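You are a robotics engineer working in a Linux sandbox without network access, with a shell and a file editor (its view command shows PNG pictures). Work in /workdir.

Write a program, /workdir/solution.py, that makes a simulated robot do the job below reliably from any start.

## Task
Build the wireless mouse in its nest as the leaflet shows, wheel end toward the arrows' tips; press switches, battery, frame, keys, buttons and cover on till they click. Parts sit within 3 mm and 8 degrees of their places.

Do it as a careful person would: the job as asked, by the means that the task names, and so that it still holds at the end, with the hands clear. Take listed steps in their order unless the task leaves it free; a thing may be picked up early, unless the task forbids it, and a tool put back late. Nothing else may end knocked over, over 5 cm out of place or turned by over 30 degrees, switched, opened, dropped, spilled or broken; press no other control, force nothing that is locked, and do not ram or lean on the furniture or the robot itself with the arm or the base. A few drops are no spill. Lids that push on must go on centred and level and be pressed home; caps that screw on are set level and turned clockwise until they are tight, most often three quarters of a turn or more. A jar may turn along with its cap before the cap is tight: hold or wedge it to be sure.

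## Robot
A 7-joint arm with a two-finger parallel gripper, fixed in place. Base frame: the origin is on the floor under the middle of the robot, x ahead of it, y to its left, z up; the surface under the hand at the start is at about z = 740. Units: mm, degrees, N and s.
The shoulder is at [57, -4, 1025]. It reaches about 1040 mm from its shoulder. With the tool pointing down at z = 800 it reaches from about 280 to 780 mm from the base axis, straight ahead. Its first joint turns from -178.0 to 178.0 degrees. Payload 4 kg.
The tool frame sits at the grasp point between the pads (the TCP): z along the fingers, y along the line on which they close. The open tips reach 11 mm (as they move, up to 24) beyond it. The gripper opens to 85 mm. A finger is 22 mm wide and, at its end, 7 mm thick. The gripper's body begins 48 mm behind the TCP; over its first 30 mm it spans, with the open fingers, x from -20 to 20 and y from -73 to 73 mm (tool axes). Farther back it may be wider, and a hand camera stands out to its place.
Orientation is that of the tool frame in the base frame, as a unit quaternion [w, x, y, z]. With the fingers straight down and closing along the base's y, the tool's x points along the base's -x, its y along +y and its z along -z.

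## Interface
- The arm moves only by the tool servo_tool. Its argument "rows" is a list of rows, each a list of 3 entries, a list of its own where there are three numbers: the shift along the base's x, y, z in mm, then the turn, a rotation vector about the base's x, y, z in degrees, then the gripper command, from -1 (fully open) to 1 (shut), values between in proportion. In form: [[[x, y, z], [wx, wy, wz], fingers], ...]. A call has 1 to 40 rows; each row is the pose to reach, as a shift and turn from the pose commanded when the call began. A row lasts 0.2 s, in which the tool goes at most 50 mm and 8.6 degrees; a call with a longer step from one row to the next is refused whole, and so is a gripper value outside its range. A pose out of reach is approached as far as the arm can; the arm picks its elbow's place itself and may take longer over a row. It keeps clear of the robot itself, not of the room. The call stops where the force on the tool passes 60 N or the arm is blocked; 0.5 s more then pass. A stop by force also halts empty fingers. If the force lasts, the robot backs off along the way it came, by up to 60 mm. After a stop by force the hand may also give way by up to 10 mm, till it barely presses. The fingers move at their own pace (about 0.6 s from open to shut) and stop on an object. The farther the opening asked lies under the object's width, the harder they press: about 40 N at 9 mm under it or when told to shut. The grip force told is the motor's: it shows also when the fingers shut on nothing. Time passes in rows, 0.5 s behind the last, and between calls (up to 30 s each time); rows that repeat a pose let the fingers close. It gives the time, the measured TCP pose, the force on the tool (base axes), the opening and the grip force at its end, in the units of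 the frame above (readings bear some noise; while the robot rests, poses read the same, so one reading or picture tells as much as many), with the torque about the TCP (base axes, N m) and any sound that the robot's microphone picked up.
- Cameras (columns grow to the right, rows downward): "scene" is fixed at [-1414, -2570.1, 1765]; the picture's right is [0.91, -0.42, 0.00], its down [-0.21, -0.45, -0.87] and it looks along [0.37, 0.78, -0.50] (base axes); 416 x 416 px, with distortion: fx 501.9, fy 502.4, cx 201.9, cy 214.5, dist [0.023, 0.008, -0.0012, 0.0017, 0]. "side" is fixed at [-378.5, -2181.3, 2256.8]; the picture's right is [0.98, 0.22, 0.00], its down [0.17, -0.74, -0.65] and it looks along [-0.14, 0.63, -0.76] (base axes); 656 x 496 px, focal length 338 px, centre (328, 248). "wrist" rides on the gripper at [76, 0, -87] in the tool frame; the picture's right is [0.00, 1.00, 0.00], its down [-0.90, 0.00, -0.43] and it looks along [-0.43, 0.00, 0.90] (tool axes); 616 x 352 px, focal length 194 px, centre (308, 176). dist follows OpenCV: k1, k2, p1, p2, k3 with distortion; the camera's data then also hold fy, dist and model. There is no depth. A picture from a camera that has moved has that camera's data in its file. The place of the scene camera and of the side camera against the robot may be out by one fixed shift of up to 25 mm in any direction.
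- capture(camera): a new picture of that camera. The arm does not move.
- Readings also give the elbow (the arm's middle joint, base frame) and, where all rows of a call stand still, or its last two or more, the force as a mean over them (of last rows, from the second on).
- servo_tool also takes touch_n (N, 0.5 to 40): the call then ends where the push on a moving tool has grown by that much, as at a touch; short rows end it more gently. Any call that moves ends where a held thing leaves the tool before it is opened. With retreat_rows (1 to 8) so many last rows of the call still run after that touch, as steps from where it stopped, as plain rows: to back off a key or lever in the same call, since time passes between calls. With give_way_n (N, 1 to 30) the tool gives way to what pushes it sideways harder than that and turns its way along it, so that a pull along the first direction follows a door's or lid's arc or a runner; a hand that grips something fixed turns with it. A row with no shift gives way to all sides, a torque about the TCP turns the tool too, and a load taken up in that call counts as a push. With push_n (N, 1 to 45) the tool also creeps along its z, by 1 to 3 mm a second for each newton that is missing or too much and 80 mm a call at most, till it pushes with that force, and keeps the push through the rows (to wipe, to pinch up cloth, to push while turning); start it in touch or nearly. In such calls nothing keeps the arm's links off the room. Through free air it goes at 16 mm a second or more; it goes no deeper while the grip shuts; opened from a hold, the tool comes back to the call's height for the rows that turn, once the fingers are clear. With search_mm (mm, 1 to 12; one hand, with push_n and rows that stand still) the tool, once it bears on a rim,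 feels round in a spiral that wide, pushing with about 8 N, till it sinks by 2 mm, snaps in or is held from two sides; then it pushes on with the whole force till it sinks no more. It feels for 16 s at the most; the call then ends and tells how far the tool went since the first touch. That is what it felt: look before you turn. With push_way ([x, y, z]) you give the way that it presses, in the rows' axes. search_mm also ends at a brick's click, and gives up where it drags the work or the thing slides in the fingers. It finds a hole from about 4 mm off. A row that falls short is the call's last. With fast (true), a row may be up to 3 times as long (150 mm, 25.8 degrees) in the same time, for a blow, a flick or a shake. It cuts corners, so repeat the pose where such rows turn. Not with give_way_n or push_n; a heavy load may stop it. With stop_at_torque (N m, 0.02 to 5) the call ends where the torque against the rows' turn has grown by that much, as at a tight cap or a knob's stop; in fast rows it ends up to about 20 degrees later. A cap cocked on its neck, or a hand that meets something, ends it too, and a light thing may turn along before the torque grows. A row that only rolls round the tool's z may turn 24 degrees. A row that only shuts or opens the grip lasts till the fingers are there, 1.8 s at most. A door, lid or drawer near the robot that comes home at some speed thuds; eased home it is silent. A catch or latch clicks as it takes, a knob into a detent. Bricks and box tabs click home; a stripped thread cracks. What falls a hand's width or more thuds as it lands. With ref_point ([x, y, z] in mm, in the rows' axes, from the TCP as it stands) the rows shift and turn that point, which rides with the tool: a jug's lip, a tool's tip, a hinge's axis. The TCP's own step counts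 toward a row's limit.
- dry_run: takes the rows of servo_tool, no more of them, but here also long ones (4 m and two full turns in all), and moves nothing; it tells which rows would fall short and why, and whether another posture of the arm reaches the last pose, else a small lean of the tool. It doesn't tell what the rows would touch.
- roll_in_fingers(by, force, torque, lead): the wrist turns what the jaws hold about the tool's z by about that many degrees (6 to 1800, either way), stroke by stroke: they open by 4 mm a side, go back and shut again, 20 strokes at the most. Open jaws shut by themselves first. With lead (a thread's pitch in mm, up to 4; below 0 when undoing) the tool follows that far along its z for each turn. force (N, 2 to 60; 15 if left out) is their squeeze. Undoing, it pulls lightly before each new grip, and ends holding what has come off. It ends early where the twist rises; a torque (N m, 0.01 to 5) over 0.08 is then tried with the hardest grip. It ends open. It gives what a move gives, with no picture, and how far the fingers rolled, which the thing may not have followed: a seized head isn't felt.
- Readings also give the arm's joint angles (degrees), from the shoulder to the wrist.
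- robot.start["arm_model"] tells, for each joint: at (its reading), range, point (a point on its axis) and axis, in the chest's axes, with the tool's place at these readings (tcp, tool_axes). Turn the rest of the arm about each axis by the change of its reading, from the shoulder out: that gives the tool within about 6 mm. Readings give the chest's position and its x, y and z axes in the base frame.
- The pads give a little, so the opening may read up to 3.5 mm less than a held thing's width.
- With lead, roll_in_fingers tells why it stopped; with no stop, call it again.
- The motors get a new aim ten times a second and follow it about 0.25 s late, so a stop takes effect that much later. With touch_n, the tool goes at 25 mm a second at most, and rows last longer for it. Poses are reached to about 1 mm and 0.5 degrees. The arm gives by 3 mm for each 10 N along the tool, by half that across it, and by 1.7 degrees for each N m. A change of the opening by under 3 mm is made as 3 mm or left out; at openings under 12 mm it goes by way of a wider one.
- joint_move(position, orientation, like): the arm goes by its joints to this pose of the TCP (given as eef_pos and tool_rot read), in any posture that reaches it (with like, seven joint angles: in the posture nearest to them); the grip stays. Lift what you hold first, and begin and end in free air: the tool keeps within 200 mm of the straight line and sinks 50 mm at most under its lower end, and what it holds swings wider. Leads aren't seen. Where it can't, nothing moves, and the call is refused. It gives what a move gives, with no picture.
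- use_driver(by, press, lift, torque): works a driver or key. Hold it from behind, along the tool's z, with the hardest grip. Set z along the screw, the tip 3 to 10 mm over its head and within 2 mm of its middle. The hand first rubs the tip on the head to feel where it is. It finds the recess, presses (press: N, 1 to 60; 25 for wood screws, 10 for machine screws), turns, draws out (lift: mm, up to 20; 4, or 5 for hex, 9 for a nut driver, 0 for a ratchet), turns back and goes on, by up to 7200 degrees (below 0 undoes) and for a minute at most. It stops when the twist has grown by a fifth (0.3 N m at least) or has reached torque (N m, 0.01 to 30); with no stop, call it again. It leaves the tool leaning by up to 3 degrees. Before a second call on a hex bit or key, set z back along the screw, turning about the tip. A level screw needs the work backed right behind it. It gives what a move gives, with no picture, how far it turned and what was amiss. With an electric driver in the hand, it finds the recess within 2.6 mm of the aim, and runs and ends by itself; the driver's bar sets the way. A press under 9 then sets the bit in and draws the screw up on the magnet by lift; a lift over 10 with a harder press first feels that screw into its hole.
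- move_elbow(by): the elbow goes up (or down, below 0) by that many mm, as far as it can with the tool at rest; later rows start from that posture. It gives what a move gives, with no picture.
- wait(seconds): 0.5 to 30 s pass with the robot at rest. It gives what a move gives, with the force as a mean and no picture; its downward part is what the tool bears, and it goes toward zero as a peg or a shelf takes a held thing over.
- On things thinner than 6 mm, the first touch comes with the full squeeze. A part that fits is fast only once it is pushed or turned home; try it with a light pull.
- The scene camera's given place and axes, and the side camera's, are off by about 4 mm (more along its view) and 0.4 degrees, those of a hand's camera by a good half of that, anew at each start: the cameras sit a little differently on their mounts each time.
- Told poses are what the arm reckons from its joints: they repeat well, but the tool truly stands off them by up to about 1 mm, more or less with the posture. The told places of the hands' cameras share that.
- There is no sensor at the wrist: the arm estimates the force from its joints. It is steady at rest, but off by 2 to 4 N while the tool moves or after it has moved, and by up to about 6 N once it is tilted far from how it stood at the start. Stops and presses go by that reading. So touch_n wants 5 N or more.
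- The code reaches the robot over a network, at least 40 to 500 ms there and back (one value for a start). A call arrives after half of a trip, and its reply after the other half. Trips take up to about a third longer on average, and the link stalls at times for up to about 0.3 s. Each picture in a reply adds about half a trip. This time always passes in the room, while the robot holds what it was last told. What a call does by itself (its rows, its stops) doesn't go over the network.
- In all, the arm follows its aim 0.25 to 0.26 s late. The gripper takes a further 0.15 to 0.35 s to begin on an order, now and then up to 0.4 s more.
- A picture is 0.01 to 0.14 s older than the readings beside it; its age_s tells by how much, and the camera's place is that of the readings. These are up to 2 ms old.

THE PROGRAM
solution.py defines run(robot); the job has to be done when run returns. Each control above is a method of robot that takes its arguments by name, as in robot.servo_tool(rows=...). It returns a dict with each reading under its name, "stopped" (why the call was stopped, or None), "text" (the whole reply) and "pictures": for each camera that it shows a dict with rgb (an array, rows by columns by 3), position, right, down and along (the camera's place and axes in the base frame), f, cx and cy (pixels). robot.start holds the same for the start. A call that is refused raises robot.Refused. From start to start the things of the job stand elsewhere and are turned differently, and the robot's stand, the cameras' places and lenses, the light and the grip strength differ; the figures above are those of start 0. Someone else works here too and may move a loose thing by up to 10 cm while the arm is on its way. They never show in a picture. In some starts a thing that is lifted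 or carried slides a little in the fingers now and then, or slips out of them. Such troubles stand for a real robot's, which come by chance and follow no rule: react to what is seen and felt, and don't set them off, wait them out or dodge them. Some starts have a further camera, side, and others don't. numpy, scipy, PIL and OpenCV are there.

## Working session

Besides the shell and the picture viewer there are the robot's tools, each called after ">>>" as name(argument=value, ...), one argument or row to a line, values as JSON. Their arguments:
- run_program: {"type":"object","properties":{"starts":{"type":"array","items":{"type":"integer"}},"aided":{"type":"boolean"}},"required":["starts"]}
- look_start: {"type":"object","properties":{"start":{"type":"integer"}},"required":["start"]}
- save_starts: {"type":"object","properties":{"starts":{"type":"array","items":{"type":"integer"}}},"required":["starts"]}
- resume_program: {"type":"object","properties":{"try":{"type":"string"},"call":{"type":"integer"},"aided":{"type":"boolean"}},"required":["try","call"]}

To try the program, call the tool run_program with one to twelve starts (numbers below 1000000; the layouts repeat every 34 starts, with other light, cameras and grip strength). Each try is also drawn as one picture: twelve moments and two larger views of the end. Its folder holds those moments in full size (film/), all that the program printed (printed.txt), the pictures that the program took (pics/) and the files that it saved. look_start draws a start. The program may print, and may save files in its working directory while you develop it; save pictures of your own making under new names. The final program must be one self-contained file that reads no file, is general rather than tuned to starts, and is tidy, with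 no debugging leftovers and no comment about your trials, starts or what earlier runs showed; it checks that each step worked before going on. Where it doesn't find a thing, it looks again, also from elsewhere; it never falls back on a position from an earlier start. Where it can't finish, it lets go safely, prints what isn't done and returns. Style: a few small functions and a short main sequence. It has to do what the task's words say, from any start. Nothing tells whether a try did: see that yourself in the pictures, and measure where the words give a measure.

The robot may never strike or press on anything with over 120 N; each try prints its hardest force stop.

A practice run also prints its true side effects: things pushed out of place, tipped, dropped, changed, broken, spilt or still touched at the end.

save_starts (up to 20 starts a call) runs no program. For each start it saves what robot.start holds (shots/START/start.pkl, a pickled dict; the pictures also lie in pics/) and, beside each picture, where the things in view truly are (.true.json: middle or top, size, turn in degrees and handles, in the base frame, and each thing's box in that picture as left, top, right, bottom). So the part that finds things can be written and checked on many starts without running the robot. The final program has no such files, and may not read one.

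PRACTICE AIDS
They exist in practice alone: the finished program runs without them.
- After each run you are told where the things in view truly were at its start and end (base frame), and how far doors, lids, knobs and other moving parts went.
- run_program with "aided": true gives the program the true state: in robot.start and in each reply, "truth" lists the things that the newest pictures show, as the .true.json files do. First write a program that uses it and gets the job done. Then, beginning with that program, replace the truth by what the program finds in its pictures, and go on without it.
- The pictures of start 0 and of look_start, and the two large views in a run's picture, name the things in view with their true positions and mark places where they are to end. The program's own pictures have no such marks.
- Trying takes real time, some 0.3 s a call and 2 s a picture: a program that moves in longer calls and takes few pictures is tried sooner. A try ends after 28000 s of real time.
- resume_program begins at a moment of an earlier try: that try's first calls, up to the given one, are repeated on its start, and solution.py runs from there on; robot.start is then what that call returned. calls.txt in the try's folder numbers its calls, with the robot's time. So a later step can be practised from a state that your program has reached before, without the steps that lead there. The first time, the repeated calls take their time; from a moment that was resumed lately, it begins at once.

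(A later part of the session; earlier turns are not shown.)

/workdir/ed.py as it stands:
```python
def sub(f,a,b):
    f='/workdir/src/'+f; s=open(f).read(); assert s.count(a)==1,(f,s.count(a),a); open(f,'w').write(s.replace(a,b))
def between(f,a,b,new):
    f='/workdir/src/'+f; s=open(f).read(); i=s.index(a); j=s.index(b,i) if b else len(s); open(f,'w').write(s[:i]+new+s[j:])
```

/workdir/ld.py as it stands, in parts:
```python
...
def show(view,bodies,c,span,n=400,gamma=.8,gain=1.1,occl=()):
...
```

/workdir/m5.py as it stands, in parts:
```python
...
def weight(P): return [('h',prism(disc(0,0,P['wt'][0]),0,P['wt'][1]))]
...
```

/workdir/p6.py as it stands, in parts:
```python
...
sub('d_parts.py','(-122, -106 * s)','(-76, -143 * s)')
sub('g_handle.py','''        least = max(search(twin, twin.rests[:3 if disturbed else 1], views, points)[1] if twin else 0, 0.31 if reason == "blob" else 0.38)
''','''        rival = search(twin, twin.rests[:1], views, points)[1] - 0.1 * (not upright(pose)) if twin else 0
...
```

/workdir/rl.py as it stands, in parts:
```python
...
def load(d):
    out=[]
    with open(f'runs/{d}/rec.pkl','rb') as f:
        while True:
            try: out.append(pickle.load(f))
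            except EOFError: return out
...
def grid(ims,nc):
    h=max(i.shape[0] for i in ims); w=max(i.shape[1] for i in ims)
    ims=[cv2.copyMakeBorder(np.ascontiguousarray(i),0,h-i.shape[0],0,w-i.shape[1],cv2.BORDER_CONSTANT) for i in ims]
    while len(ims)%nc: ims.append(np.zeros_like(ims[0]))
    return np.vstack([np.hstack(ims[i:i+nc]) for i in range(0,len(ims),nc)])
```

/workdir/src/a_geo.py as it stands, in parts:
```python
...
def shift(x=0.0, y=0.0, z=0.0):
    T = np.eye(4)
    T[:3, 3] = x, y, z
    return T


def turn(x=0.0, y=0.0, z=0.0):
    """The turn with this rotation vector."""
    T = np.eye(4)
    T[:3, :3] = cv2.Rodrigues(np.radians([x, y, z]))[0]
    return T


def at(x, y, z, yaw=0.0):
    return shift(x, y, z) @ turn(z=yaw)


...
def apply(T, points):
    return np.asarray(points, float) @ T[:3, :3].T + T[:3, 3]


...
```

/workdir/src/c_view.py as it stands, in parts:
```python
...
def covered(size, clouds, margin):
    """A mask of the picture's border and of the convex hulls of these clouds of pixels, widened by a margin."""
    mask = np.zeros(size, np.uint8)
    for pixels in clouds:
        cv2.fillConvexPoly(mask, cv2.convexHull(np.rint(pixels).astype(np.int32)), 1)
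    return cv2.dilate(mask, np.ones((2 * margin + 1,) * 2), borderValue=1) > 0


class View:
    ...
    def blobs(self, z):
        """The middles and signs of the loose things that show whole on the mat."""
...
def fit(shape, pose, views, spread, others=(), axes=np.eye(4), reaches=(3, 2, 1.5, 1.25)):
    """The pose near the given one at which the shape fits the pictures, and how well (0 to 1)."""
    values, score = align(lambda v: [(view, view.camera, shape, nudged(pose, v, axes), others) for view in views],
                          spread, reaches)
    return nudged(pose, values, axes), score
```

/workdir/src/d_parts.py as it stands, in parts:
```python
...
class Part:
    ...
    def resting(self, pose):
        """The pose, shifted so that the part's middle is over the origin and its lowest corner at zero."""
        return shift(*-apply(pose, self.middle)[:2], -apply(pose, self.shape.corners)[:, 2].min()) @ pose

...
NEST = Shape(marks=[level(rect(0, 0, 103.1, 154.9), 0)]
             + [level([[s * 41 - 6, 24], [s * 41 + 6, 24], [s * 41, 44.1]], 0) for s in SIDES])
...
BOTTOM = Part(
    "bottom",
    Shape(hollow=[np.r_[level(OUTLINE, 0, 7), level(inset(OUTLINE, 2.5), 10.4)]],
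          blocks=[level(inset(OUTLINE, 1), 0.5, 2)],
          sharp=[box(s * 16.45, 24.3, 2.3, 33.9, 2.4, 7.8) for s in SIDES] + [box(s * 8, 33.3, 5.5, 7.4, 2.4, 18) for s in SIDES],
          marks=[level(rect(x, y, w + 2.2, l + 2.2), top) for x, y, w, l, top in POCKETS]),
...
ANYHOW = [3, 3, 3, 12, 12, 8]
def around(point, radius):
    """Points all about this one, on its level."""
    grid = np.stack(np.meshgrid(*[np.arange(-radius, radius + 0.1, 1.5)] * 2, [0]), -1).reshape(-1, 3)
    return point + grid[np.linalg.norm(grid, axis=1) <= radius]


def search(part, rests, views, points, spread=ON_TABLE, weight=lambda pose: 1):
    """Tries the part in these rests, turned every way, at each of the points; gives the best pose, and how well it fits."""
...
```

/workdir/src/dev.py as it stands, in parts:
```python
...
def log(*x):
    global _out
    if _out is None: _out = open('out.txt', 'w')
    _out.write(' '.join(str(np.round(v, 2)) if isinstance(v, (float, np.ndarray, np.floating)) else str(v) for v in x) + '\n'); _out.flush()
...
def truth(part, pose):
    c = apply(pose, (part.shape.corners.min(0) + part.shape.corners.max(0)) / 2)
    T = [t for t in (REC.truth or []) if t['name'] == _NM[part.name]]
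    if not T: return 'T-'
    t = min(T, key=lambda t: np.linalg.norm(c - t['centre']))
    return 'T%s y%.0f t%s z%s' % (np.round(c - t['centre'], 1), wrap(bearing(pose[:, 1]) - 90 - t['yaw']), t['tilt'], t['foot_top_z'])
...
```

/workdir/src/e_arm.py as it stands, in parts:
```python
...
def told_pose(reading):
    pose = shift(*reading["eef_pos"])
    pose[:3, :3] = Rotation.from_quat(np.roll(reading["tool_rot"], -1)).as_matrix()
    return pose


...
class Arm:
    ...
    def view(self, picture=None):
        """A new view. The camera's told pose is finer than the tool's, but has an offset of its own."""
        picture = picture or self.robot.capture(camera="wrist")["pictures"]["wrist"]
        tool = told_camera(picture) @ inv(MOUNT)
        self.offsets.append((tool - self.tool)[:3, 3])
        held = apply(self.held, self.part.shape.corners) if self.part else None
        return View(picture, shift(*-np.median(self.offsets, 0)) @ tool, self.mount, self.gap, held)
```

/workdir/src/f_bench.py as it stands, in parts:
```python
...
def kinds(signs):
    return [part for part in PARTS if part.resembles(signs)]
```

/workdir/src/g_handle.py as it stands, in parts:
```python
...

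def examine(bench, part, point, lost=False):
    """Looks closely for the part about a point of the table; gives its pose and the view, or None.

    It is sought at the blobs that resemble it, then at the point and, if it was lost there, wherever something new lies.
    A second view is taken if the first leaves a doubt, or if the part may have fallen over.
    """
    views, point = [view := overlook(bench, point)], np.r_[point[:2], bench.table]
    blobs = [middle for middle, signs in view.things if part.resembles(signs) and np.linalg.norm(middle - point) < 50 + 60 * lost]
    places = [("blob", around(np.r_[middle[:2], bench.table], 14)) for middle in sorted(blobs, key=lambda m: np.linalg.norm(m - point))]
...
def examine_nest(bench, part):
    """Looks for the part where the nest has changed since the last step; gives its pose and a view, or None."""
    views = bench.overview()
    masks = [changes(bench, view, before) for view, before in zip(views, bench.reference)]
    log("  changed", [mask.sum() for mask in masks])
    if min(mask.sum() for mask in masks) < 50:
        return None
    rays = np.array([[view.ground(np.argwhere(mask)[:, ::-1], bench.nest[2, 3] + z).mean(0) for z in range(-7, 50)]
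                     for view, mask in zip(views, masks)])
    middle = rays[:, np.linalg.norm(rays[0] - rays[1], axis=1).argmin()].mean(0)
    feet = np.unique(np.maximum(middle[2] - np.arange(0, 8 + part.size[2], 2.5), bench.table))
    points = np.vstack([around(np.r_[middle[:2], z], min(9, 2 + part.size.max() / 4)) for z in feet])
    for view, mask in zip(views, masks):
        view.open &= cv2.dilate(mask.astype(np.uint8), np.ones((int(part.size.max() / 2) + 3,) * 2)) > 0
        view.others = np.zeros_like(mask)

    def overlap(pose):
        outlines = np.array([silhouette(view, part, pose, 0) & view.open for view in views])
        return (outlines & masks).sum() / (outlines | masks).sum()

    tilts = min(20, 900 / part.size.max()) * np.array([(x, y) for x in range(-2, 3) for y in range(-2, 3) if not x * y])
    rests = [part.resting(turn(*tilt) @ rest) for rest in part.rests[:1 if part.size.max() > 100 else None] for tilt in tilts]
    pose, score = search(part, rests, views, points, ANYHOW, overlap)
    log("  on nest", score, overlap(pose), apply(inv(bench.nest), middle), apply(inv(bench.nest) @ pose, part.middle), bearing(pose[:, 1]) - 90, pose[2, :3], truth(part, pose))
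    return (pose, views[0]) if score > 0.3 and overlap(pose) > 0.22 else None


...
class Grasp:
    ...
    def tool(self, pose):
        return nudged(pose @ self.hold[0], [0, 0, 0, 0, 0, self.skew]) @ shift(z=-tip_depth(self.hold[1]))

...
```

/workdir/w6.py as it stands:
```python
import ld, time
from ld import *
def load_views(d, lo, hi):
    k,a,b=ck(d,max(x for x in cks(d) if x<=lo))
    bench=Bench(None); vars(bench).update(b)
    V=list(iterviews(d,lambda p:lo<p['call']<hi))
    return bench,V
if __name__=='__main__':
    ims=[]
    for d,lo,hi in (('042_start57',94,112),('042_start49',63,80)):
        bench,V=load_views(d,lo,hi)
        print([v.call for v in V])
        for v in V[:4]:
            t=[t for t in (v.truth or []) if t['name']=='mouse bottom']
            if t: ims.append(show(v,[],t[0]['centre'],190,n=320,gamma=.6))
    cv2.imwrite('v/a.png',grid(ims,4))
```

View /workdir/v/a.png

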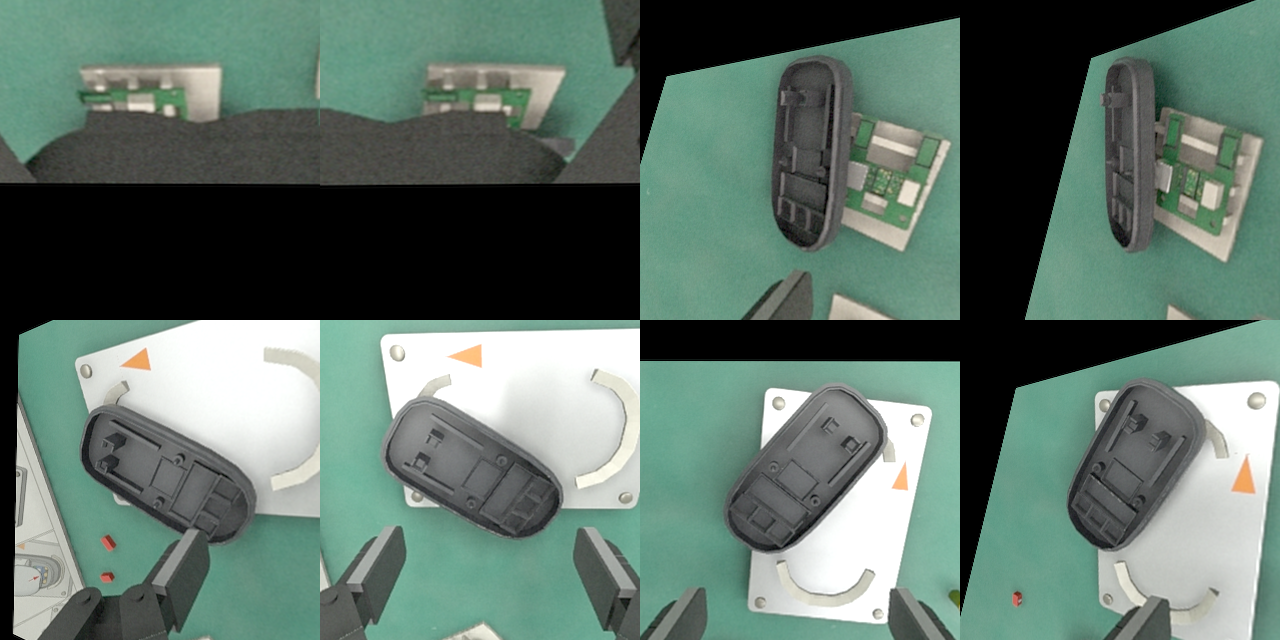

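```bash
cd /workdir && cat > e2.py <<'EOF'
from ed import *
between('g_handle.py','    feet = np.unique(np.maximum(middle[2]','    for view, mask in zip(views, masks):\n        view.open','')
between('g_handle.py','    tilts = min(20, 900','    log("  on nest"','    pose, score = search_anyhow(bench, part, views, middle, overlap)\n')
sub('g_handle.py','def examine(bench, part, point, lost=False):','''def search_anyhow(bench, part, views, middle, weight=lambda pose: 1):
    """Seeks a part that lies tilted on other things, about this middle; a large one again about the best place so far."""
    tilts = np.minimum(20, 900 / part.size[1::-1]) * [(x, y) for x in range(-2, 3) for y in range(-2, 3) if not x * y]
    rests = [part.resting(turn(*tilt) @ rest) for rest in part.rests[:1 if part.size.max() > 100 else None] for tilt in tilts]
    for _ in range(3 if part.large else 1):
        feet = np.unique(np.maximum(middle[2] + 7.5 * part.large - np.arange(0, 8 + 7.5 * part.large + part.size[2], 2.5), bench.table))
        points = np.vstack([around(np.r_[middle[:2], z], min(9, 2 + part.size.max() / 4)) for z in feet])
        pose, score = search(part, rests, views, points, ANYHOW, weight)
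        middle = apply(pose, part.middle)
        if score > 0.42:
            break
    return pose, score


def examine(bench, part, point, lost=False):''')
EOF
python e2.py && cat > w7.py <<'EOF'
from w6 import *
for d,lo,hi in (('042_start57',94,112),('042_start49',63,80)):
    bench,V=load_views(d,lo,hi); V=V[2:4]
    ld.REC=type("R",(),{"truth":V[1].truth+V[0].truth})
    t=[t for t in V[0].truth if t['name']=='mouse bottom'][0]; c=np.array(t['centre'],float)
    for off in ((0,0),(15,0),(0,-20),(-18,18),(25,25)):
        t0=time.time(); pose,score=search_anyhow(bench,BOTTOM,V,np.r_[c[:2]+off,bench.table+9]); print(d,off,round(score,2),truth(BOTTOM,pose),round(time.time()-t0,1))
EOF
python w7.py; python w1.py 042_start49
```

```text
Still running in the background as job /tmp/bash_jobs.1000/087cbc60cfc3 (pid 9821).
```

```bash
sleep 5; cat /tmp/bash_jobs.1000/087cbc60cfc3/stdout; cat /tmp/bash_jobs.1000/087cbc60cfc3/stderr | tail; nproc; uptime
```

```text
2
 06:15:35 up  9:58,  0 users,  load average: 1.05, 0.98, 0.88
```

```bash
cat /tmp/bash_jobs.1000/087cbc60cfc3/stdout; cat /tmp/bash_jobs.1000/087cbc60cfc3/stderr | tail
```

```text
042_start57 (0, 0) 0.36 T[ 1.9  0.3 -1.2] y-1 t23 z[739.0, 780.0] 119.8
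042_start57 (15, 0) 0.31 T[ 2.9  0.  -0.2] y-0 t23 z[739.0, 780.0] 85.7
042_start57 (0, -20) 0.26 T[ 18.  -19.5   0.8] y-111 t23 z[739.0, 780.0] 78.0
042_start57 (-18, 18) 0.34 T[ 2.   0.3 -1.5] y-1 t23 z[739.0, 780.0] 89.0
042_start57 (25, 25) 0.25 T[13.2  7.   3.3] y180 t23 z[739.0, 780.0] 114.6
042_start49 (0, 0) 0.58 T[ 1.  -0.4  0.5] y-1 t5 z[749.0, 778.0] 35.0
042_start49 (15, 0) 0.6 T[ 1.  -0.6  0.9] y-0 t5 z[749.0, 778.0] 65.0
042_start49 (0, -20) 0.6 T[ 1.  -0.6  0.9] y-0 t5 z[749.0, 778.0] 84.5
042_start49 (-18, 18) 0.54 T[ 0.9 -0.2 -0.2] y-1 t5 z[749.0, 778.0] 92.2
042_start49 (25, 25) 0.25 T[ 6.3  9.1 -0. ] y11 t5 z[749.0, 778.0] 124.7
  changed [np.int64(17790), np.int64(15179)]
  on nest 0.57 0.66 [-44.71  20.8   -7.  ] [-24.83  26.3   12.03] -124.75 [-0.09  0.1   0.99] T[ 0.6 -0.2 -0.8] y-1 t5 z[749.0, 778.0]
042_start49 63 bottom 93.1
```

```bash
cd /workdir && cat > w7.py <<'EOF'
from w6 import *
d,lo,hi='042_start57',94,112
bench,V=load_views(d,lo,hi); V=V[2:4]
ld.REC=type("R",(),{"truth":V[1].truth+V[0].truth})
t=[t for t in V[0].truth if t['name']=='mouse bottom'][0]; c=np.array(t['centre'],float); print(t)
ims=[]
best=[]
for roll in (-30,-23,-15,15,23,30):
  for pitch in (-6,0,6):
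    P=at(*c,t['yaw'])@turn(pitch,roll)@shift(*-BOTTOM.middle)
    p,s=fit(BOTTOM.shape,P,V,ANYHOW); best.append((s,roll,pitch,p))
best.sort(key=lambda b:-b[0])
for s,roll,pitch,p in best[:3]:
    print(round(s,2),roll,pitch,p[2,:3],truth(BOTTOM,p))
    ims+=[show(v,[(BOTTOM.shape,p)],c,150,n=400,gamma=.5) for v in V]
cv2.imwrite('v/a.png',grid(ims[:4],4))
EOF
python w7.py
```

```text
{'name': 'mouse bottom', 'centre': [262.0, 597.0, 760.0], 'size': [58.0, 114.0, 18.0], 'yaw': -32.0, 'tilt': 23, 'foot_top_z': [739.0, 780.0]}
0.45 -23 0 [ 0.4  -0.02  0.92] T[0.9 0.4 0.2] y-1 t23 z[739.0, 780.0]
0.3 -23 -6 [ 0.39 -0.11  0.92] T[ 0.5  0.3 -0.4] y1 t23 z[739.0, 780.0]
0.29 -30 0 [ 0.47 -0.    0.88] T[0.1 0.3 0.6] y0 t23 z[739.0, 780.0]
```

View /workdir/v/a.png

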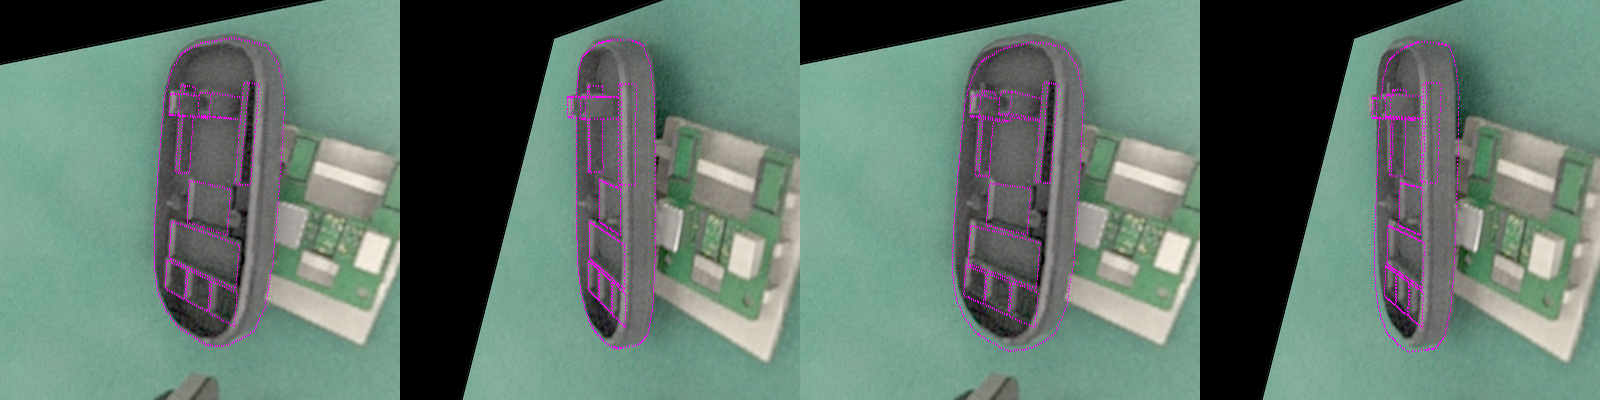

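```bash
cd /workdir && cat > w7.py <<'EOF'
from w6 import *
def polish(part,pose,views,reaches):
    for _ in range(3):
        tries=[pose@shift(*part.middle)@turn(x,y)@shift(*-part.middle) for x in (-4,0,4) for y in (-7,0,7)]
        pose,score=max((fit(part.shape,t,views,ANYHOW,reaches=reaches) for t in tries),key=lambda f:f[1])
    return pose,score
for d,lo,hi,roll0 in (('042_start57',94,112,-23),):
    bench,V=load_views(d,lo,hi); V=V[2:4]
    ld.REC=type("R",(),{"truth":V[1].truth+V[0].truth})
    t=[t for t in V[0].truth if t['name']=='mouse bottom'][0]; c=np.array(t['centre'],float)
    for reaches in ((3,2,1.5,1.25),(5,4,3,2,1.5,1.25),(8,6,4,3,2,1.5,1.25)):
        rng=np.random.default_rng(0); S=[];S2=[]; t0=time.time()
        for i in range(12):
            P=at(*c+rng.normal(0,1.2,3),t['yaw']+rng.normal(0,1.5))@turn(rng.uniform(-4,4),roll0+rng.uniform(-8,8))@shift(*-BOTTOM.middle)
            p,s=fit(BOTTOM.shape,P,V,ANYHOW,reaches=reaches); S.append(s)
            if i<5: S2.append(polish(BOTTOM,p,V,reaches)[1])
        print(reaches,np.array(S),np.array(S2),round(time.time()-t0),flush=True)
EOF
python w7.py
```

```text
(3, 2, 1.5, 1.25) [0.25 0.27 0.27 0.27 0.47 0.29 0.28 0.52 0.25 0.28 0.21 0.26] [0.52 0.52 0.45 0.52 0.52] 11
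(5, 4, 3, 2, 1.5, 1.25) [0.28 0.3  0.28 0.34 0.52 0.38 0.3  0.52 0.35 0.3  0.32 0.38] [0.52 0.52 0.52 0.52 0.52] 18
(8, 6, 4, 3, 2, 1.5, 1.25) [0.32 0.52 0.43 0.52 0.52 0.52 0.38 0.52 0.51 0.31 0.48 0.52] [0.52 0.52 0.52 0.52 0.52] 26
```

```bash
cd /workdir && cat > e2.py <<'EOF'
from ed import *
between('g_handle.py','def search_anyhow','def examine(bench','''def search_tilted(bench, part, views, middle, weight=lambda pose: 1):
    """Seeks a part that lies tilted on other things, about this middle."""
    tilts = np.minimum(20, 900 / part.size[1::-1]) * [(x, y) for x in range(-2, 3) for y in range(-2, 3) if not x * y]
    rests = [part.resting(turn(*tilt) @ rest) for rest in part.rests[:1 if part.size.max() > 100 else None] for tilt in tilts]
    feet = np.unique(np.maximum(middle[2] - np.arange(0, 8 + part.size[2], 2.5), bench.table))
    points = np.vstack([around(np.r_[middle[:2], z], min(9, 2 + part.size.max() / 4)) for z in feet])
    return search(part, rests, views, points, ANYHOW, weight)


def search_anyhow(bench, part, views, middle, weight=lambda pose: 1):
    """The same, and a large part, whose middle is less sure, again and again about the best pose so far."""
    pose, score = search_tilted(bench, part, views, middle, weight)
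    for again in (False, False, True, False, False, True, False, False) * int(part.large):
        if again and score > 0.42:
            break
        rocked = [pose @ shift(*part.middle) @ turn(x, y) @ shift(*-part.middle) for x in (-4, 0, 4) for y in (-7, 0, 7)]
        tries = [fit(part.shape, guess, views, ANYHOW) for guess in rocked]
        if again:
            tries.append(search_tilted(bench, part, views, apply(pose, part.middle) + [0, 0, 5], weight))
        pose, score = max(tries, key=lambda found: found[1] * weight(found[0]))
    return pose, score


''')
EOF
python e2.py; sed -n '/^def search_tilted/,/^def changes/p' src/g_handle.py | tail -42
```

```text
        tries = [fit(part.shape, guess, views, ANYHOW) for guess in rocked]
        if again:
            tries.append(search_tilted(bench, part, views, apply(pose, part.middle) + [0, 0, 5], weight))
        pose, score = max(tries, key=lambda found: found[1] * weight(found[0]))
    return pose, score


def examine(bench, part, point, lost=False):
    """Looks closely for the part about a point of the table; gives its pose and the view, or None.

    It is sought at the blobs that resemble it, then at the point and, if it was lost there, wherever something new lies.
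    A second view is taken if the first leaves a doubt, or if the part may have fallen over.
    """
    views, point = [view := overlook(bench, point)], np.r_[point[:2], bench.table]
    blobs = [middle for middle, signs in view.things if part.resembles(signs) and np.linalg.norm(middle - point) < 50 + 60 * lost]
    places = [("blob", around(np.r_[middle[:2], bench.table], 14)) for middle in sorted(blobs, key=lambda m: np.linalg.norm(m - point))]
    places = places or [("point", around(point, 14))]
    if lost:
        points = around(point, 90)
        places.append(("new", points[cell(bench.ever_bare, points) & view.read(view.loose & part.tints(view), points + [0, 0, 3])]))
    disturbed = part.rests[1:] and any(kind is part and np.linalg.norm(point - left) < 110 for kind, left in bench.left)
    for reason, points in places:
        if not len(points):
            continue
        pose, score = search(part, part.rests[:1], [view], points)
        if score < 0.42 or disturbed or not shows_colour(view, part, pose):
            views = views if views[1:] else [view, overlook(bench, point, 0.55)]
            rests = [rest for rest in part.rests if disturbed or upright(rest) or not part.large]
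            pose, score = search(part, rests, views, points)
        twin = {LEFT: RIGHT, RIGHT: LEFT}.get(part)
        rival = search(twin, twin.rests[:1], views, points)[1] - 0.1 * (not upright(pose)) if twin else 0
        least = max(rival, 0.31 if reason == "blob" or part.large else 0.38)
        coloured = any(shows_colour(each, part, pose) for each in views)
        alone = any(stands_alone(each, part, pose) for each in views)
        log("  examine", part.name, reason, len(views), score, coloured, alone, pose[:3, 3], bearing(pose[:, 1]) - 90, pose[2, 2], truth(part, pose))
        if score > least and coloured and (alone or reason != "point") and not bench.on_nest(pose[:3, 3]):
            view.others = view.thing & ~silhouette(view, part, pose, 3)
            return right_way_round(bench, part, pose, view) if part.spot else pose, view
    return None


def changes(bench, view, before):
```

```bash
cd /workdir && cat > e2.py <<'EOF'
from ed import *
between('g_handle.py','def search_tilted','def examine(bench','''def rock(part, pose, views, weight):
    """The best fit from tilts all about this pose."""
    for _ in range(3):
        guesses = [pose @ shift(*part.middle) @ turn(x, y) @ shift(*-part.middle) for x in (-4, 0, 4) for y in (-7, 0, 7)]
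        fits = [fit(part.shape, guess, views, ANYHOW) for guess in guesses]
        pose, score = max(fits, key=lambda found: found[1] * weight(found[0]))
    return pose, score


def search_tilted(bench, part, views, middle, weight=lambda pose: 1):
    """Seeks a part that lies tilted on other things, about this middle; a large one again about the best pose so far."""
    tilts = np.minimum(20, 900 / part.size[1::-1]) * [(x, y) for x in range(-2, 3) for y in range(-2, 3) if not x * y]
    rests = [part.resting(turn(*tilt) @ rest) for rest in part.rests[:1 if part.size.max() > 100 else None] for tilt in tilts]
    for _ in range(3):
        feet = np.unique(np.maximum(middle[2] - np.arange(0, 8 + part.size[2], 2.5), bench.table))
        points = np.vstack([around(np.r_[middle[:2], z], min(9, 2 + part.size.max() / 4)) for z in feet])
        pose, score = search(part, rests, views, points, ANYHOW, weight)
        if part.large:
            pose, score = rock(part, pose, views, weight)
        if score > 0.42 or not part.large:
            break
        middle = apply(pose, part.middle) + [0, 0, 5]
    return pose, score


''')
sub('g_handle.py','search_anyhow(bench, part, views, middle, overlap)','search_tilted(bench, part, views, middle, overlap)')
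sub('g_handle.py','''            pose, score = search(part, rests, views, points)
        twin''','''            pose, score = search(part, rests, views, points)
        if reason == "new" and part.large and score < 0.4 and len(points) > 150:
            leaning = search_tilted(bench, part, views, np.median(points, 0) + [0, 0, 8])
            pose, score = leaning if leaning[1] > max(score + 0.08, 0.36) else (pose, score)
        twin''')
EOF
python e2.py; cat > w7.py <<'EOF'
from w6 import *
d,lo,hi='042_start57',94,112
bench,V=load_views(d,lo,hi); V=V[2:4]
ld.REC=type("R",(),{"truth":V[1].truth+V[0].truth})
L=load(d); tool=told_pose(L[94][2])
for v in V:
    nest=[np.r_[bench.edges, apply(bench.nest, NEST.corners - [0, 0, 10])]]
    v.loose=v.thing&~covered(v.thing.shape,map(v.project,nest),1); v.things=[(m,s) for m,s in v.blobs(bench.table+6) if kinds(s)]
it=iter(V); ld.overlook=lambda *a:next(it)
bench.left=[(BOTTOM,np.r_[tool[:2,3],bench.table])]
t0=time.time(); r=examine(bench,BOTTOM,tool[:3,3],True); print(time.time()-t0)
EOF
(python w7.py &  python w1.py 042_start49; wait)
```

```text
  examine bottom point 2 0.2 True False [313.36 575.66 740.67] -215.41 1.0 T[ 51.6 -21.1 -10.3] y177 t23 z[739.0, 780.0]
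  examine bottom new 2 0.52 True True [266.4  596.28 751.9 ] -32.87 0.92 T[1.3 1.1 0.2] y-1 t23 z[739.0, 780.0]
45.170013427734375
  changed [np.int64(17790), np.int64(15179)]
  on nest 0.66 0.66 [-44.71  20.8   -7.  ] [-24.87  26.32  12.84] -124.67 [-0.1   0.06  0.99] T[ 0.7 -0.2  0. ] y-1 t5 z[749.0, 778.0]
042_start49 63 bottom 54.6
```

```bash
cd /workdir && awk '/== weight call 587/{p=1} p' runs/042_start41/out.txt | sed 's/np.int64//g' | cut -c1-200 | head -48; echo; awk '/== cover/{p=1} p' runs/042_start52/out.txt | sed 's/np.int64//g' | cut -c1-200 | tail -28
```

```text
== weight call 587
  NOTE survey
  NOTE survey
  examine weight point 2 0.44 False True [588.68 278.95 745.06] 16.76 -0.0 T[ 85.3 -64.1 -15.9] y164 t7 z[753.0, 769.0]
  examine weight new 2 0.42 False False [582.15 279.38 745.06] 61.89 0.0 T[ 75.4 -59.5 -15.9] y-151 t7 z[753.0, 769.0]
  examine weight point 2 0.37 False False [586.93 397.7  745.06] -150.49 0.0 T[ 60.9 -33.7 -15.9] y139 t97 z[755.0, 768.0]
  examine weight new 2 0.5 True False [516.86 428.15 745.06] -203.14 0.0 T[ -9.5   2.9 -15.9] y86 t97 z[755.0, 768.0]
  grasp skew 0 play 5 crowd 26.0 [620.92 112.55  -0.  ] 9.6
  grasp skew 0 play 5 crowd 12.0 [625.6  -66.41 -30.  ] 9.6
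  TROUBLE 656 the fingers met something t 1250.9 in nest [-59.29  34.18  41.44]
  changed [(2819), (4722)]
  on nest 0.66 0.07 [-6.34  1.5  45.  ] [-3.94  1.51 44.12] -3.03 [-0.78 -0.63  0.04] T[23.3 27.6 33.4] y144 t6 z[753.0, 768.0]
  examine weight point 2 0.61 True False [519.74 414.67 745.06] 89.29 -0.0 T[  0.8  -0.4 -15.9] y19 t96 z[755.0, 768.0]
  examine weight new 2 0.5 True False [525.05 421.72 745.06] -198.64 0.0 T[ -0.5   1.9 -15.9] y91 t96 z[755.0, 768.0]
  NOTE survey
  NOTE survey
  examine weight point 2 0.52 True False [518.11 426.13 745.06] -83.88 -0.0 T[ -0.2  -2.7 -15.9] y-154 t96 z[755.0, 768.0]
  examine weight new 2 0.52 True False [504.43 422.96 745.06] -50.09 -0.0 T[-10.1  -4.3 -15.9] y-120 t96 z[755.0, 768.0]
  grasp skew 0 play 12 crowd 113.46 [612.64 -92.41   0.  ] 9.6
  grasp skew 0 play 8 crowd 37.32 [606.13  -3.07  -0.  ] 13.8
  TROUBLE 732 the fingers met something t 1365.9 in nest [-56.39  14.59  44.14]
  changed [(1871), (4894)]
  on nest 0.42 0.03 [ -2.07 -19.75  -7.  ] [ -5.4  -22.84   0.66] 85.06 [ 0.04 -0.59  0.81] T[  4.1  12.4 -10.1] y-127 t7 z[753.0, 769.0]
  examine weight point 2 0.52 False False [503.88 412.32 745.06] -89.52 0.0 T[-15.1 -16.6 -15.9] y-161 t96 z[755.0, 768.0]
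  examine weight new 2 0.44 False False [499.15 413.71 745.06] 1.85 -0.0 T[-13.   -8.1 -15.9] y-69 t96 z[755.0, 768.0]
  NOTE survey
    elbow [54.4, 10.1, -45.1, 119.8, 11.7, 41.6, -11.6] [54.3, 10.1, -45.1, 119.8, 11.6, 41.6, -11.6] [ 0.01  0.03 -0.12]
  NOTE survey
  examine weight point 2 0.56 False False [504.39 397.96 745.06] -266.58 -0.0 T[-15.  -17.1 -15.9] y22 t96 z[755.0, 768.0]
  examine weight new 2 0.48 False False [513.13 411.94 745.06] -195.61 -0.0 T[-12.5  -8.2 -15.9] y93 t96 z[755.0, 768.0]
  examine weight point 2 0.59 True False [518.4  425.8  745.06] -81.46 -0.0 T[  0.4  -3.  -15.9] y-152 t96 z[755.0, 768.0]
  examine weight new 2 0.53 True False [510.87 423.66 745.06] -124.0 0.0 T[-12.   -4.1 -15.9] y165 t96 z[755.0, 768.0]
  grasp skew 0 play 12 crowd 68.99 [ 605.39 -166.96   -0.  ] 9.6
  grasp skew -12 play 12 crowd 8.0 [610.43 -89.73   0.  ] 13.8
  TROUBLE 813 the fingers met something t 1489.2 in nest [-64.09  19.19  33.14]
  changed [(2275), (1871)]
  on nest 0.47 0.14 [ 3.73 -8.95 49.  ] [  5.87 -12.26  56.05] -269.56 [-0.94 -0.05  0.34] T[20.5  9.9 45.3] y-120 t6 z[753.0, 768.0]
  examine weight point 2 0.54 False False [506.   407.23 745.06] -204.67 0.0 T[-20.3 -11.9 -16.9] y88 t95 z[755.0, 768.0]
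  examine weight new 2 0.48 False False [514.04 414.13 745.06] -173.63 -0.0 T[-12.8  -8.6 -16.9] y119 t95 z[755.0, 768.0]
  NOTE survey
    elbow [49.2, 11.3, -51.6, 119.8, 14.7, 42.0, -14.9] [49.2, 11.3, -51.6, 119.9, 14.7, 42.0, -14.9] [ 0.41 -0.49 -0.09]
  NOTE survey
    elbow [39.7, 10.7, -48.6, 119.9, 13.6, 41.7, -13.6] [39.7, 10.6, -48.6, 119.9, 13.6, 41.7, -13.6] [ 0.2   0.24 -0.09]
  examine weight point 2 0.49 False False [513.59 407.28 745.06] -200.27 -0.0 T[-12.9 -12.3 -16.9] y93 t95 z[755.0, 768.0]
  examine weight new 2 0.51 True False [514.01 424.76 745.06] -109.34 -0.0 T[ -8.3  -3.8 -16.9] y-176 t95 z[755.0, 768.0]
  examine weight point 2 0.53 False False [504.81 399.18 745.06] -269.74 -0.0 T[-15.2 -15.9 -16.9] y23 t95 z[755.0, 768.0]
  examine weight new 2 0.49 True False [507.55 428.81 745.06] -11.94 0.0 T[ -5.7   5.4 -16.9] y-79 t95 z[755.0, 768.0]
  examine weight point 2 0.5 True False [520.09 415.26 745.06] 73.03 0.0 T[  2.1  -0.1 -16.9] y6 t95 z[755.0, 768.0]

  examine cover blob 2 0.89 True True [765.04 180.77 739.85] -232.67 1.0 T[-0.1 -0.3  0.2] y-1 t0 z[740.0, 757.0]
  grasp skew 0 play 12 crowd 0.0 [ 715.77 -156.64    0.  ] 58
  grip t 3029.0 58.0 58 [0.38 0.46 0.54] hover 0.81 [ 0.28  0.   -0.02]
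  held [-0.4   0.06  0.04] [ 0.03  0.12 -0.11] 0.77 slid [-0.68  0.04  0.46] 0.11 0.79 T[-0.  -0.1 -0.7] y-0 t0 z[761.0, 778.0]
  TROUBLE 1525 DROPPED t 3041.3 in nest [ -0.33 -17.47  62.05]
  changed [(6962), (6442)]
  on nest 0.6 0.87 [  3.03 -31.43  27.  ] [ -0.02 -35.93  27.9 ] -45.89 [0.09 0.03 1.  ] T[ 1.1  0.  -1.3] y-1 t4 z[769.0, 790.0]
  grasp skew 15 play 12 crowd 0.0 [623.29  25.68   1.62] 58
    servo [] [ 0.84 -0.15  1.25]  [1.9, -0.2, 4.1] 58.4 [('heard', 'pop')]
  grip t 3095.0 58.4 58 [-0.52 -0.96  1.13] hover 0.6 [-1.48  0.98 -0.02]
  TROUBLE 1539 it slipped out of the fingers t 3096.5 in nest [ -1.37 -31.68  61.15]
  changed [(7193), (6362)]
  on nest 0.72 0.85 [  6.31 -27.62  28.  ] [  5.62 -30.87  29.7 ] -41.31 [-0.05  0.02  1.  ] T[-0.4 -0.4 -0.4] y-0 t3 z[770.0, 790.0]
  grasp skew 0 play 12 crowd 0.0 [636.92  15.76   0.88] 58
  grip t 3150.1 58.0 58 [-0.06  0.53 -0.05] hover 0.64 [-0.21  0.21  0.1 ]
  spot [668.   264.   739.85] 0 0.85
  examine cover blob 2 0.83 True True [667.42 263.44 739.85] -66.44 1.0 T[ 0.6 -0.5  0.2] y-0 t0 z[740.0, 757.0]
  grasp skew 0 play 12 crowd 0.0 [674.95   0.12   0.  ] 58
  grip t 3179.2 58.0 58 [-0.04 -0.29  0.24] hover 0.83 [-0.04  0.13  0.08]
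  held [0.04 0.03 0.01] [ 0.04 -0.02 -0.1 ] 0.78 slid [-0.16  0.03  0.14] -0.54 0.78 T[ 0.3 -0.6 -0.7] y-0 t0 z[761.0, 779.0]
  held [ 0.   -0.02  0.02] [ 0.03  0.02 -0.06] 0.75 slid [-0.25  0.01  0.29] -0.29 0.76 T[-0.2 -0.  -0.6] y0 t1 z[793.0, 811.0]
  base [-0.01  0.11 -0.  ] -0.11 0.59
  DEPTH [0.24 0.71 1.62]
  base [ 0.18 -0.08  0.  ] -0.02 0.54
  SEAT [-0.29  0.16  1.54] -0.85 0.69 T[-0.3 -0.2 -0.8] y0 t0 z[771.0, 788.0]
    servo [32] [0. 0. 0.] stopped in row 24: the force on the tool chan [-1.8, -3.3, 5.0] 0.0 [('heard', 'snap')]
  TOP 0.92 [ 0.17 -0.54 -0.48] CLICK
  HOME [-0.28  0.56  0.03] -0.25 0.68 T[-0.  -0.9 -1.3] y1 t0 z[770.0, 787.0]
```

```bash
cd /workdir && awk '/== wheel/{p=1} /== weight call 587/{p=0} p' runs/042_start41/out.txt | sed 's/np.int64//g' | cut -c1-200 | grep -v "grip t\|base\|elbow"
```

```text
== wheel call 399
  examine wheel blob 1 0.78 True True [301.45 540.25 758.86] -53.75 1.0 T[0.5 0.3 0.9] y-90 t90 z[743.0, 773.0]
  grasp skew 0 play 12 crowd 0.0 [591.8  -29.68  -0.  ] 6.8
  held [ 0.16  0.04 -0.  ] [ 0.    0.   -0.53] 0.82 slid [-0.17  0.06  0.51] -11.84 0.81 T[0.1 0.6 1. ] y-88 t90 z[765.0, 796.0]
  TROUBLE 411 DROPPED t 808.4 in nest [-20.82  36.87  78.34]
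  changed [(456), (759)]
  on nest 0.65 0.69 [-64.54  12.08  -7.  ] [-62.57  13.05  -1.94] -78.87 [-0.85  0.32  0.42] T[0.  0.2 0.3] y18 t152 z[732.0, 765.0]
  grasp skew 0 play 12 crowd 0.0 [604.91 -41.41  -0.  ] 25.8
  TROUBLE 423 the fingers missed it t 837.8 in nest [-62.4   12.82  24.74]
  changed [(0), (738)]
  examine wheel point 2 0.66 True True [498.07 418.87 749.01] -34.23 0.44 T[ 0.1 -0.1  1. ] y66 t152 z[732.0, 765.0]
  grasp skew 0 play 5 crowd 47.73 [607.24 -77.34  -0.  ] 25.8
  grasp skew 0 play 12 crowd 0.0 [604.67 -78.61   0.  ] 25.8
  spot [444.   440.   740.26] -25 0.0
  examine wheel point 2 0.64 True True [443.41 440.43 749.01] 16.05 0.44 T[0.4 0.4 1. ] y53 t152 z[732.0, 765.0]
  grasp skew 0 play 12 crowd 0.0 [589.43 -32.54  -0.  ] 25.8
  spot [396.   408.   740.26] -25 64.0
  examine wheel blob 2 0.68 True True [396.36 407.6  753.16] 22.78 1.0 T[ 0.4 -0.4  0.2] y90 t90 z[735.0, 771.0]
  grasp skew 0 play 12 crowd 0.0 [528.48  62.3    0.  ] 6.8
  held [-0.12 -0.   -0.  ] [ 0.02  0.   -0.84] 0.81 slid [-0.19  0.    0.07] -11.95 0.78 T[ 0.5 -0.7 -0.5] y90 t91 z[756.0, 793.0]
  held [0.42 0.02 0.  ] [ 0.01 -0.   -0.03] 0.7 slid [ 0.19 -0.   -0.6 ] -11.55 0.75 T[ 0.2 -0.2  0.2] y90 t91 z[776.0, 812.0]
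  DEPTH [-0.23  0.47 -0.17]
  SEAT [-0.39  0.25 -0.79] 3.02 0.57 T[-0.6 -0.2 -0.2] y93 t90 z[748.0, 784.0]
== weight call 490
  examine weight blob 1 0.64 True True [580.82 289.38 740.26] 24.83 1.0 T[-0.2  0.4  0.2] y-124 t0 z[740.0, 754.0]
  grasp skew 0 play 12 crowd 0.0 [598.77  -4.22  -0.  ] 9.8
  held [-0.56 -0.15  0.  ] [-0.07  0.   -0.  ] 0.55 slid [-0.6  -0.07 -0.61] -4.5 0.66 T[-0.8 -0.3 -0.6] y-125 t1 z[762.0, 776.0]
  TROUBLE 502 DROPPED t 987.6 in nest [22.03 45.65 76.14]
  changed [(466), (535)]
  on nest 0.64 0.74 [11.22 44.97 18.  ] [10.27 47.13 15.04] -37.02 [-0.79 -0.07 -0.6 ] T[-0.4 -0.2  0.3] y-113 t57 z[755.0, 775.0]
  grasp skew 30 play 12 crowd 26.46 [647.11 -44.18 -10.  ] 9.6
  TROUBLE 514 the fingers missed it t 1009.7 in nest [13.61 51.23 43.84]
  changed [(462), (447)]
  on nest 0.68 0.78 [ 7.82 47.64 14.  ] [ 7.14 49.21 12.  ] -72.19 [-0.9   0.02 -0.44] T[-0.1  0.4 -0.7] y-127 t61 z[753.0, 772.0]
  grasp skew -45 play 5 crowd 56.57 [648.8   24.72   0.  ] 9.6
  spot [604.   280.   740.26] -25 -0.03
  examine weight point 2 0.48 False False [591.44 275.79 745.06] 79.65 -0.0 T[-47.3 -69.4  -1.9] y167 t0 z[740.0, 754.0]
  examine weight new 2 0.67 False True [639.38 350.75 740.26] -86.81 1.0 T[-0.6 -1.3  0.2] y0 t0 z[740.0, 754.0]
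  examine weight blob 2 0.67 True True [639.69 351.05 740.26] -99.46 1.0 T[-0.3 -1.   0.2] y-12 t0 z[740.0, 754.0]
  grasp skew 0 play 12 crowd 0.0 [680.61 -10.62  -0.  ] 9.8
  held [-0.7   0.02  0.  ] [0.01 0.01 0.05] 0.64 slid [-1.6  -0.05  0.85] -3.81 0.7 T[-0.3  0.6  0.2] y108 t2 z[761.0, 776.0]
  held [-0.08  0.07  0.  ] [0.02 0.02 0.06] 0.6 slid [-1.36 -0.08  1.43] -4.08 0.69 T[ 0.1  0.4 -0.3] y108 t2 z[776.0, 791.0]
  DEPTH [-0.47  0.79  0.04]
  SEAT [ 0.15  0.25 -1.75] -0.3 0.7 T[-0.5 -0.4  0.8] y104 t0 z[750.0, 764.0]
== weight call 560
  examine weight blob 2 0.62 True True [701.58 286.29 740.26] -124.22 1.0 T[-0.4 -0.7  0.2] y-47 t0 z[740.0, 754.0]
  grasp skew 0 play 12 crowd 0.0 [705.51   1.71   0.  ] 9.8
  held [-0.44 -0.17  0.  ] [-0.04  0.03  0.02] 0.59 slid [-2.41 -0.    3.43] 2.11 0.68 T[-0.3 -0.1  0.2] y103 t1 z[761.0, 775.0]
  held [0.05 0.16 0.01] [0.01 0.01 0.05] 0.62 slid [-0.99  0.1   0.97] -4.3 0.66 T[0.2 0.2 0.3] y103 t1 z[776.0, 790.0]
  DEPTH [-0.14  0.74  8.92]
    servo [8, 3] [0. 0. 0.] stopped in row 2: it sank and bears again, or [-2.2, 0.5, 0.7] 9.6 [('the tool went since the first touch', [3.2, 6.4, -7.8])]
  NOTE SEARCH [-2.34  7.29  0.73] stopped in row 2: it sank and bears again, or is held from two sides; the commanded pose is now the measured one
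  SEAT [-0.38 -0.7  -2.69] 0.24 0.41 T[-3.7 -7.5 -4.1] y102 t7 z[753.0, 769.0]
```

```bash
cd /workdir && grep -l "pop" runs/*/out.txt; for f in $(grep -l "pop" runs/*/out.txt); do echo "# $f"; awk '/^==/{s=$0} /pop/{print s, "|", $0}' $f | cut -c1-170; done; grep -ho "('heard', '[a-z ,]*')" runs/*/out.txt | sort | uniq -c
```

```text
runs/040_start41/out.txt
runs/041_start2/out.txt
runs/041_start9/out.txt
runs/042_start52/out.txt
# runs/040_start41/out.txt
== left button call 1154 |     servo [] [-3.24  3.15  9.9 ]  [-10.5, -1.1, 18.7] 22.0 [('heard', 'pop')]
# runs/041_start2/out.txt
== key call 607 |     servo [] [ 4.63 -9.56 13.18]  [4.0, -9.9, 24.7] 11.2 [('heard', 'pop, pop')]
== key call 607 |     servo [] [-0.17 -0.36 -0.62]  [4.5, 0.6, -2.8] 19.2 [('heard', 'pop')]
# runs/041_start9/out.txt
== key call 510 |     servo [] [0. 0. 0.] stopped in row 3: the held thing left the too [-9.0, 4.5, 11.8] 17.6 [('heard', 'pop')]
# runs/042_start52/out.txt
== cover call 1459 |     servo [] [ 0.84 -0.15  1.25]  [1.9, -0.2, 4.1] 58.4 [('heard', 'pop')]
      4 ('heard', 'pop')
      1 ('heard', 'pop, pop')
    505 ('heard', 'snap')
```

```bash
cd /workdir && grep -c NOCLICK runs/0[34]*/out.txt | grep -v ":0" | tr '\n' ' '; echo; for f in runs/03[4-9]*/out.txt runs/04*/out.txt; do awk -v f=$f '/^==/{s=$0;n=0} /NOCLICK/{n++; if(n==3) print f, s, $0} / CLICK/{n=0}' $f; done | cut -c1-150; for f in runs/039*/out.txt; do grep -o "snap" $f | wc -l; done | tr '\n' ' '
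```

```text
runs/033_start12/out.txt:1 runs/036_start22/out.txt:3 runs/039_start12/out.txt:1 runs/040_start36/out.txt:3 runs/042_start52/out.txt:2 
runs/036_start22/out.txt == left button call 628   TOP -6.9 [ 0.39 -0.28 -7.8 ] NOCLICK
runs/040_start36/out.txt == left button call 1105   TOP -6.29 [ 0.75  0.26 -7.59] NOCLICK
10 10 10 10 10 10 10 10 10 10 10 
```

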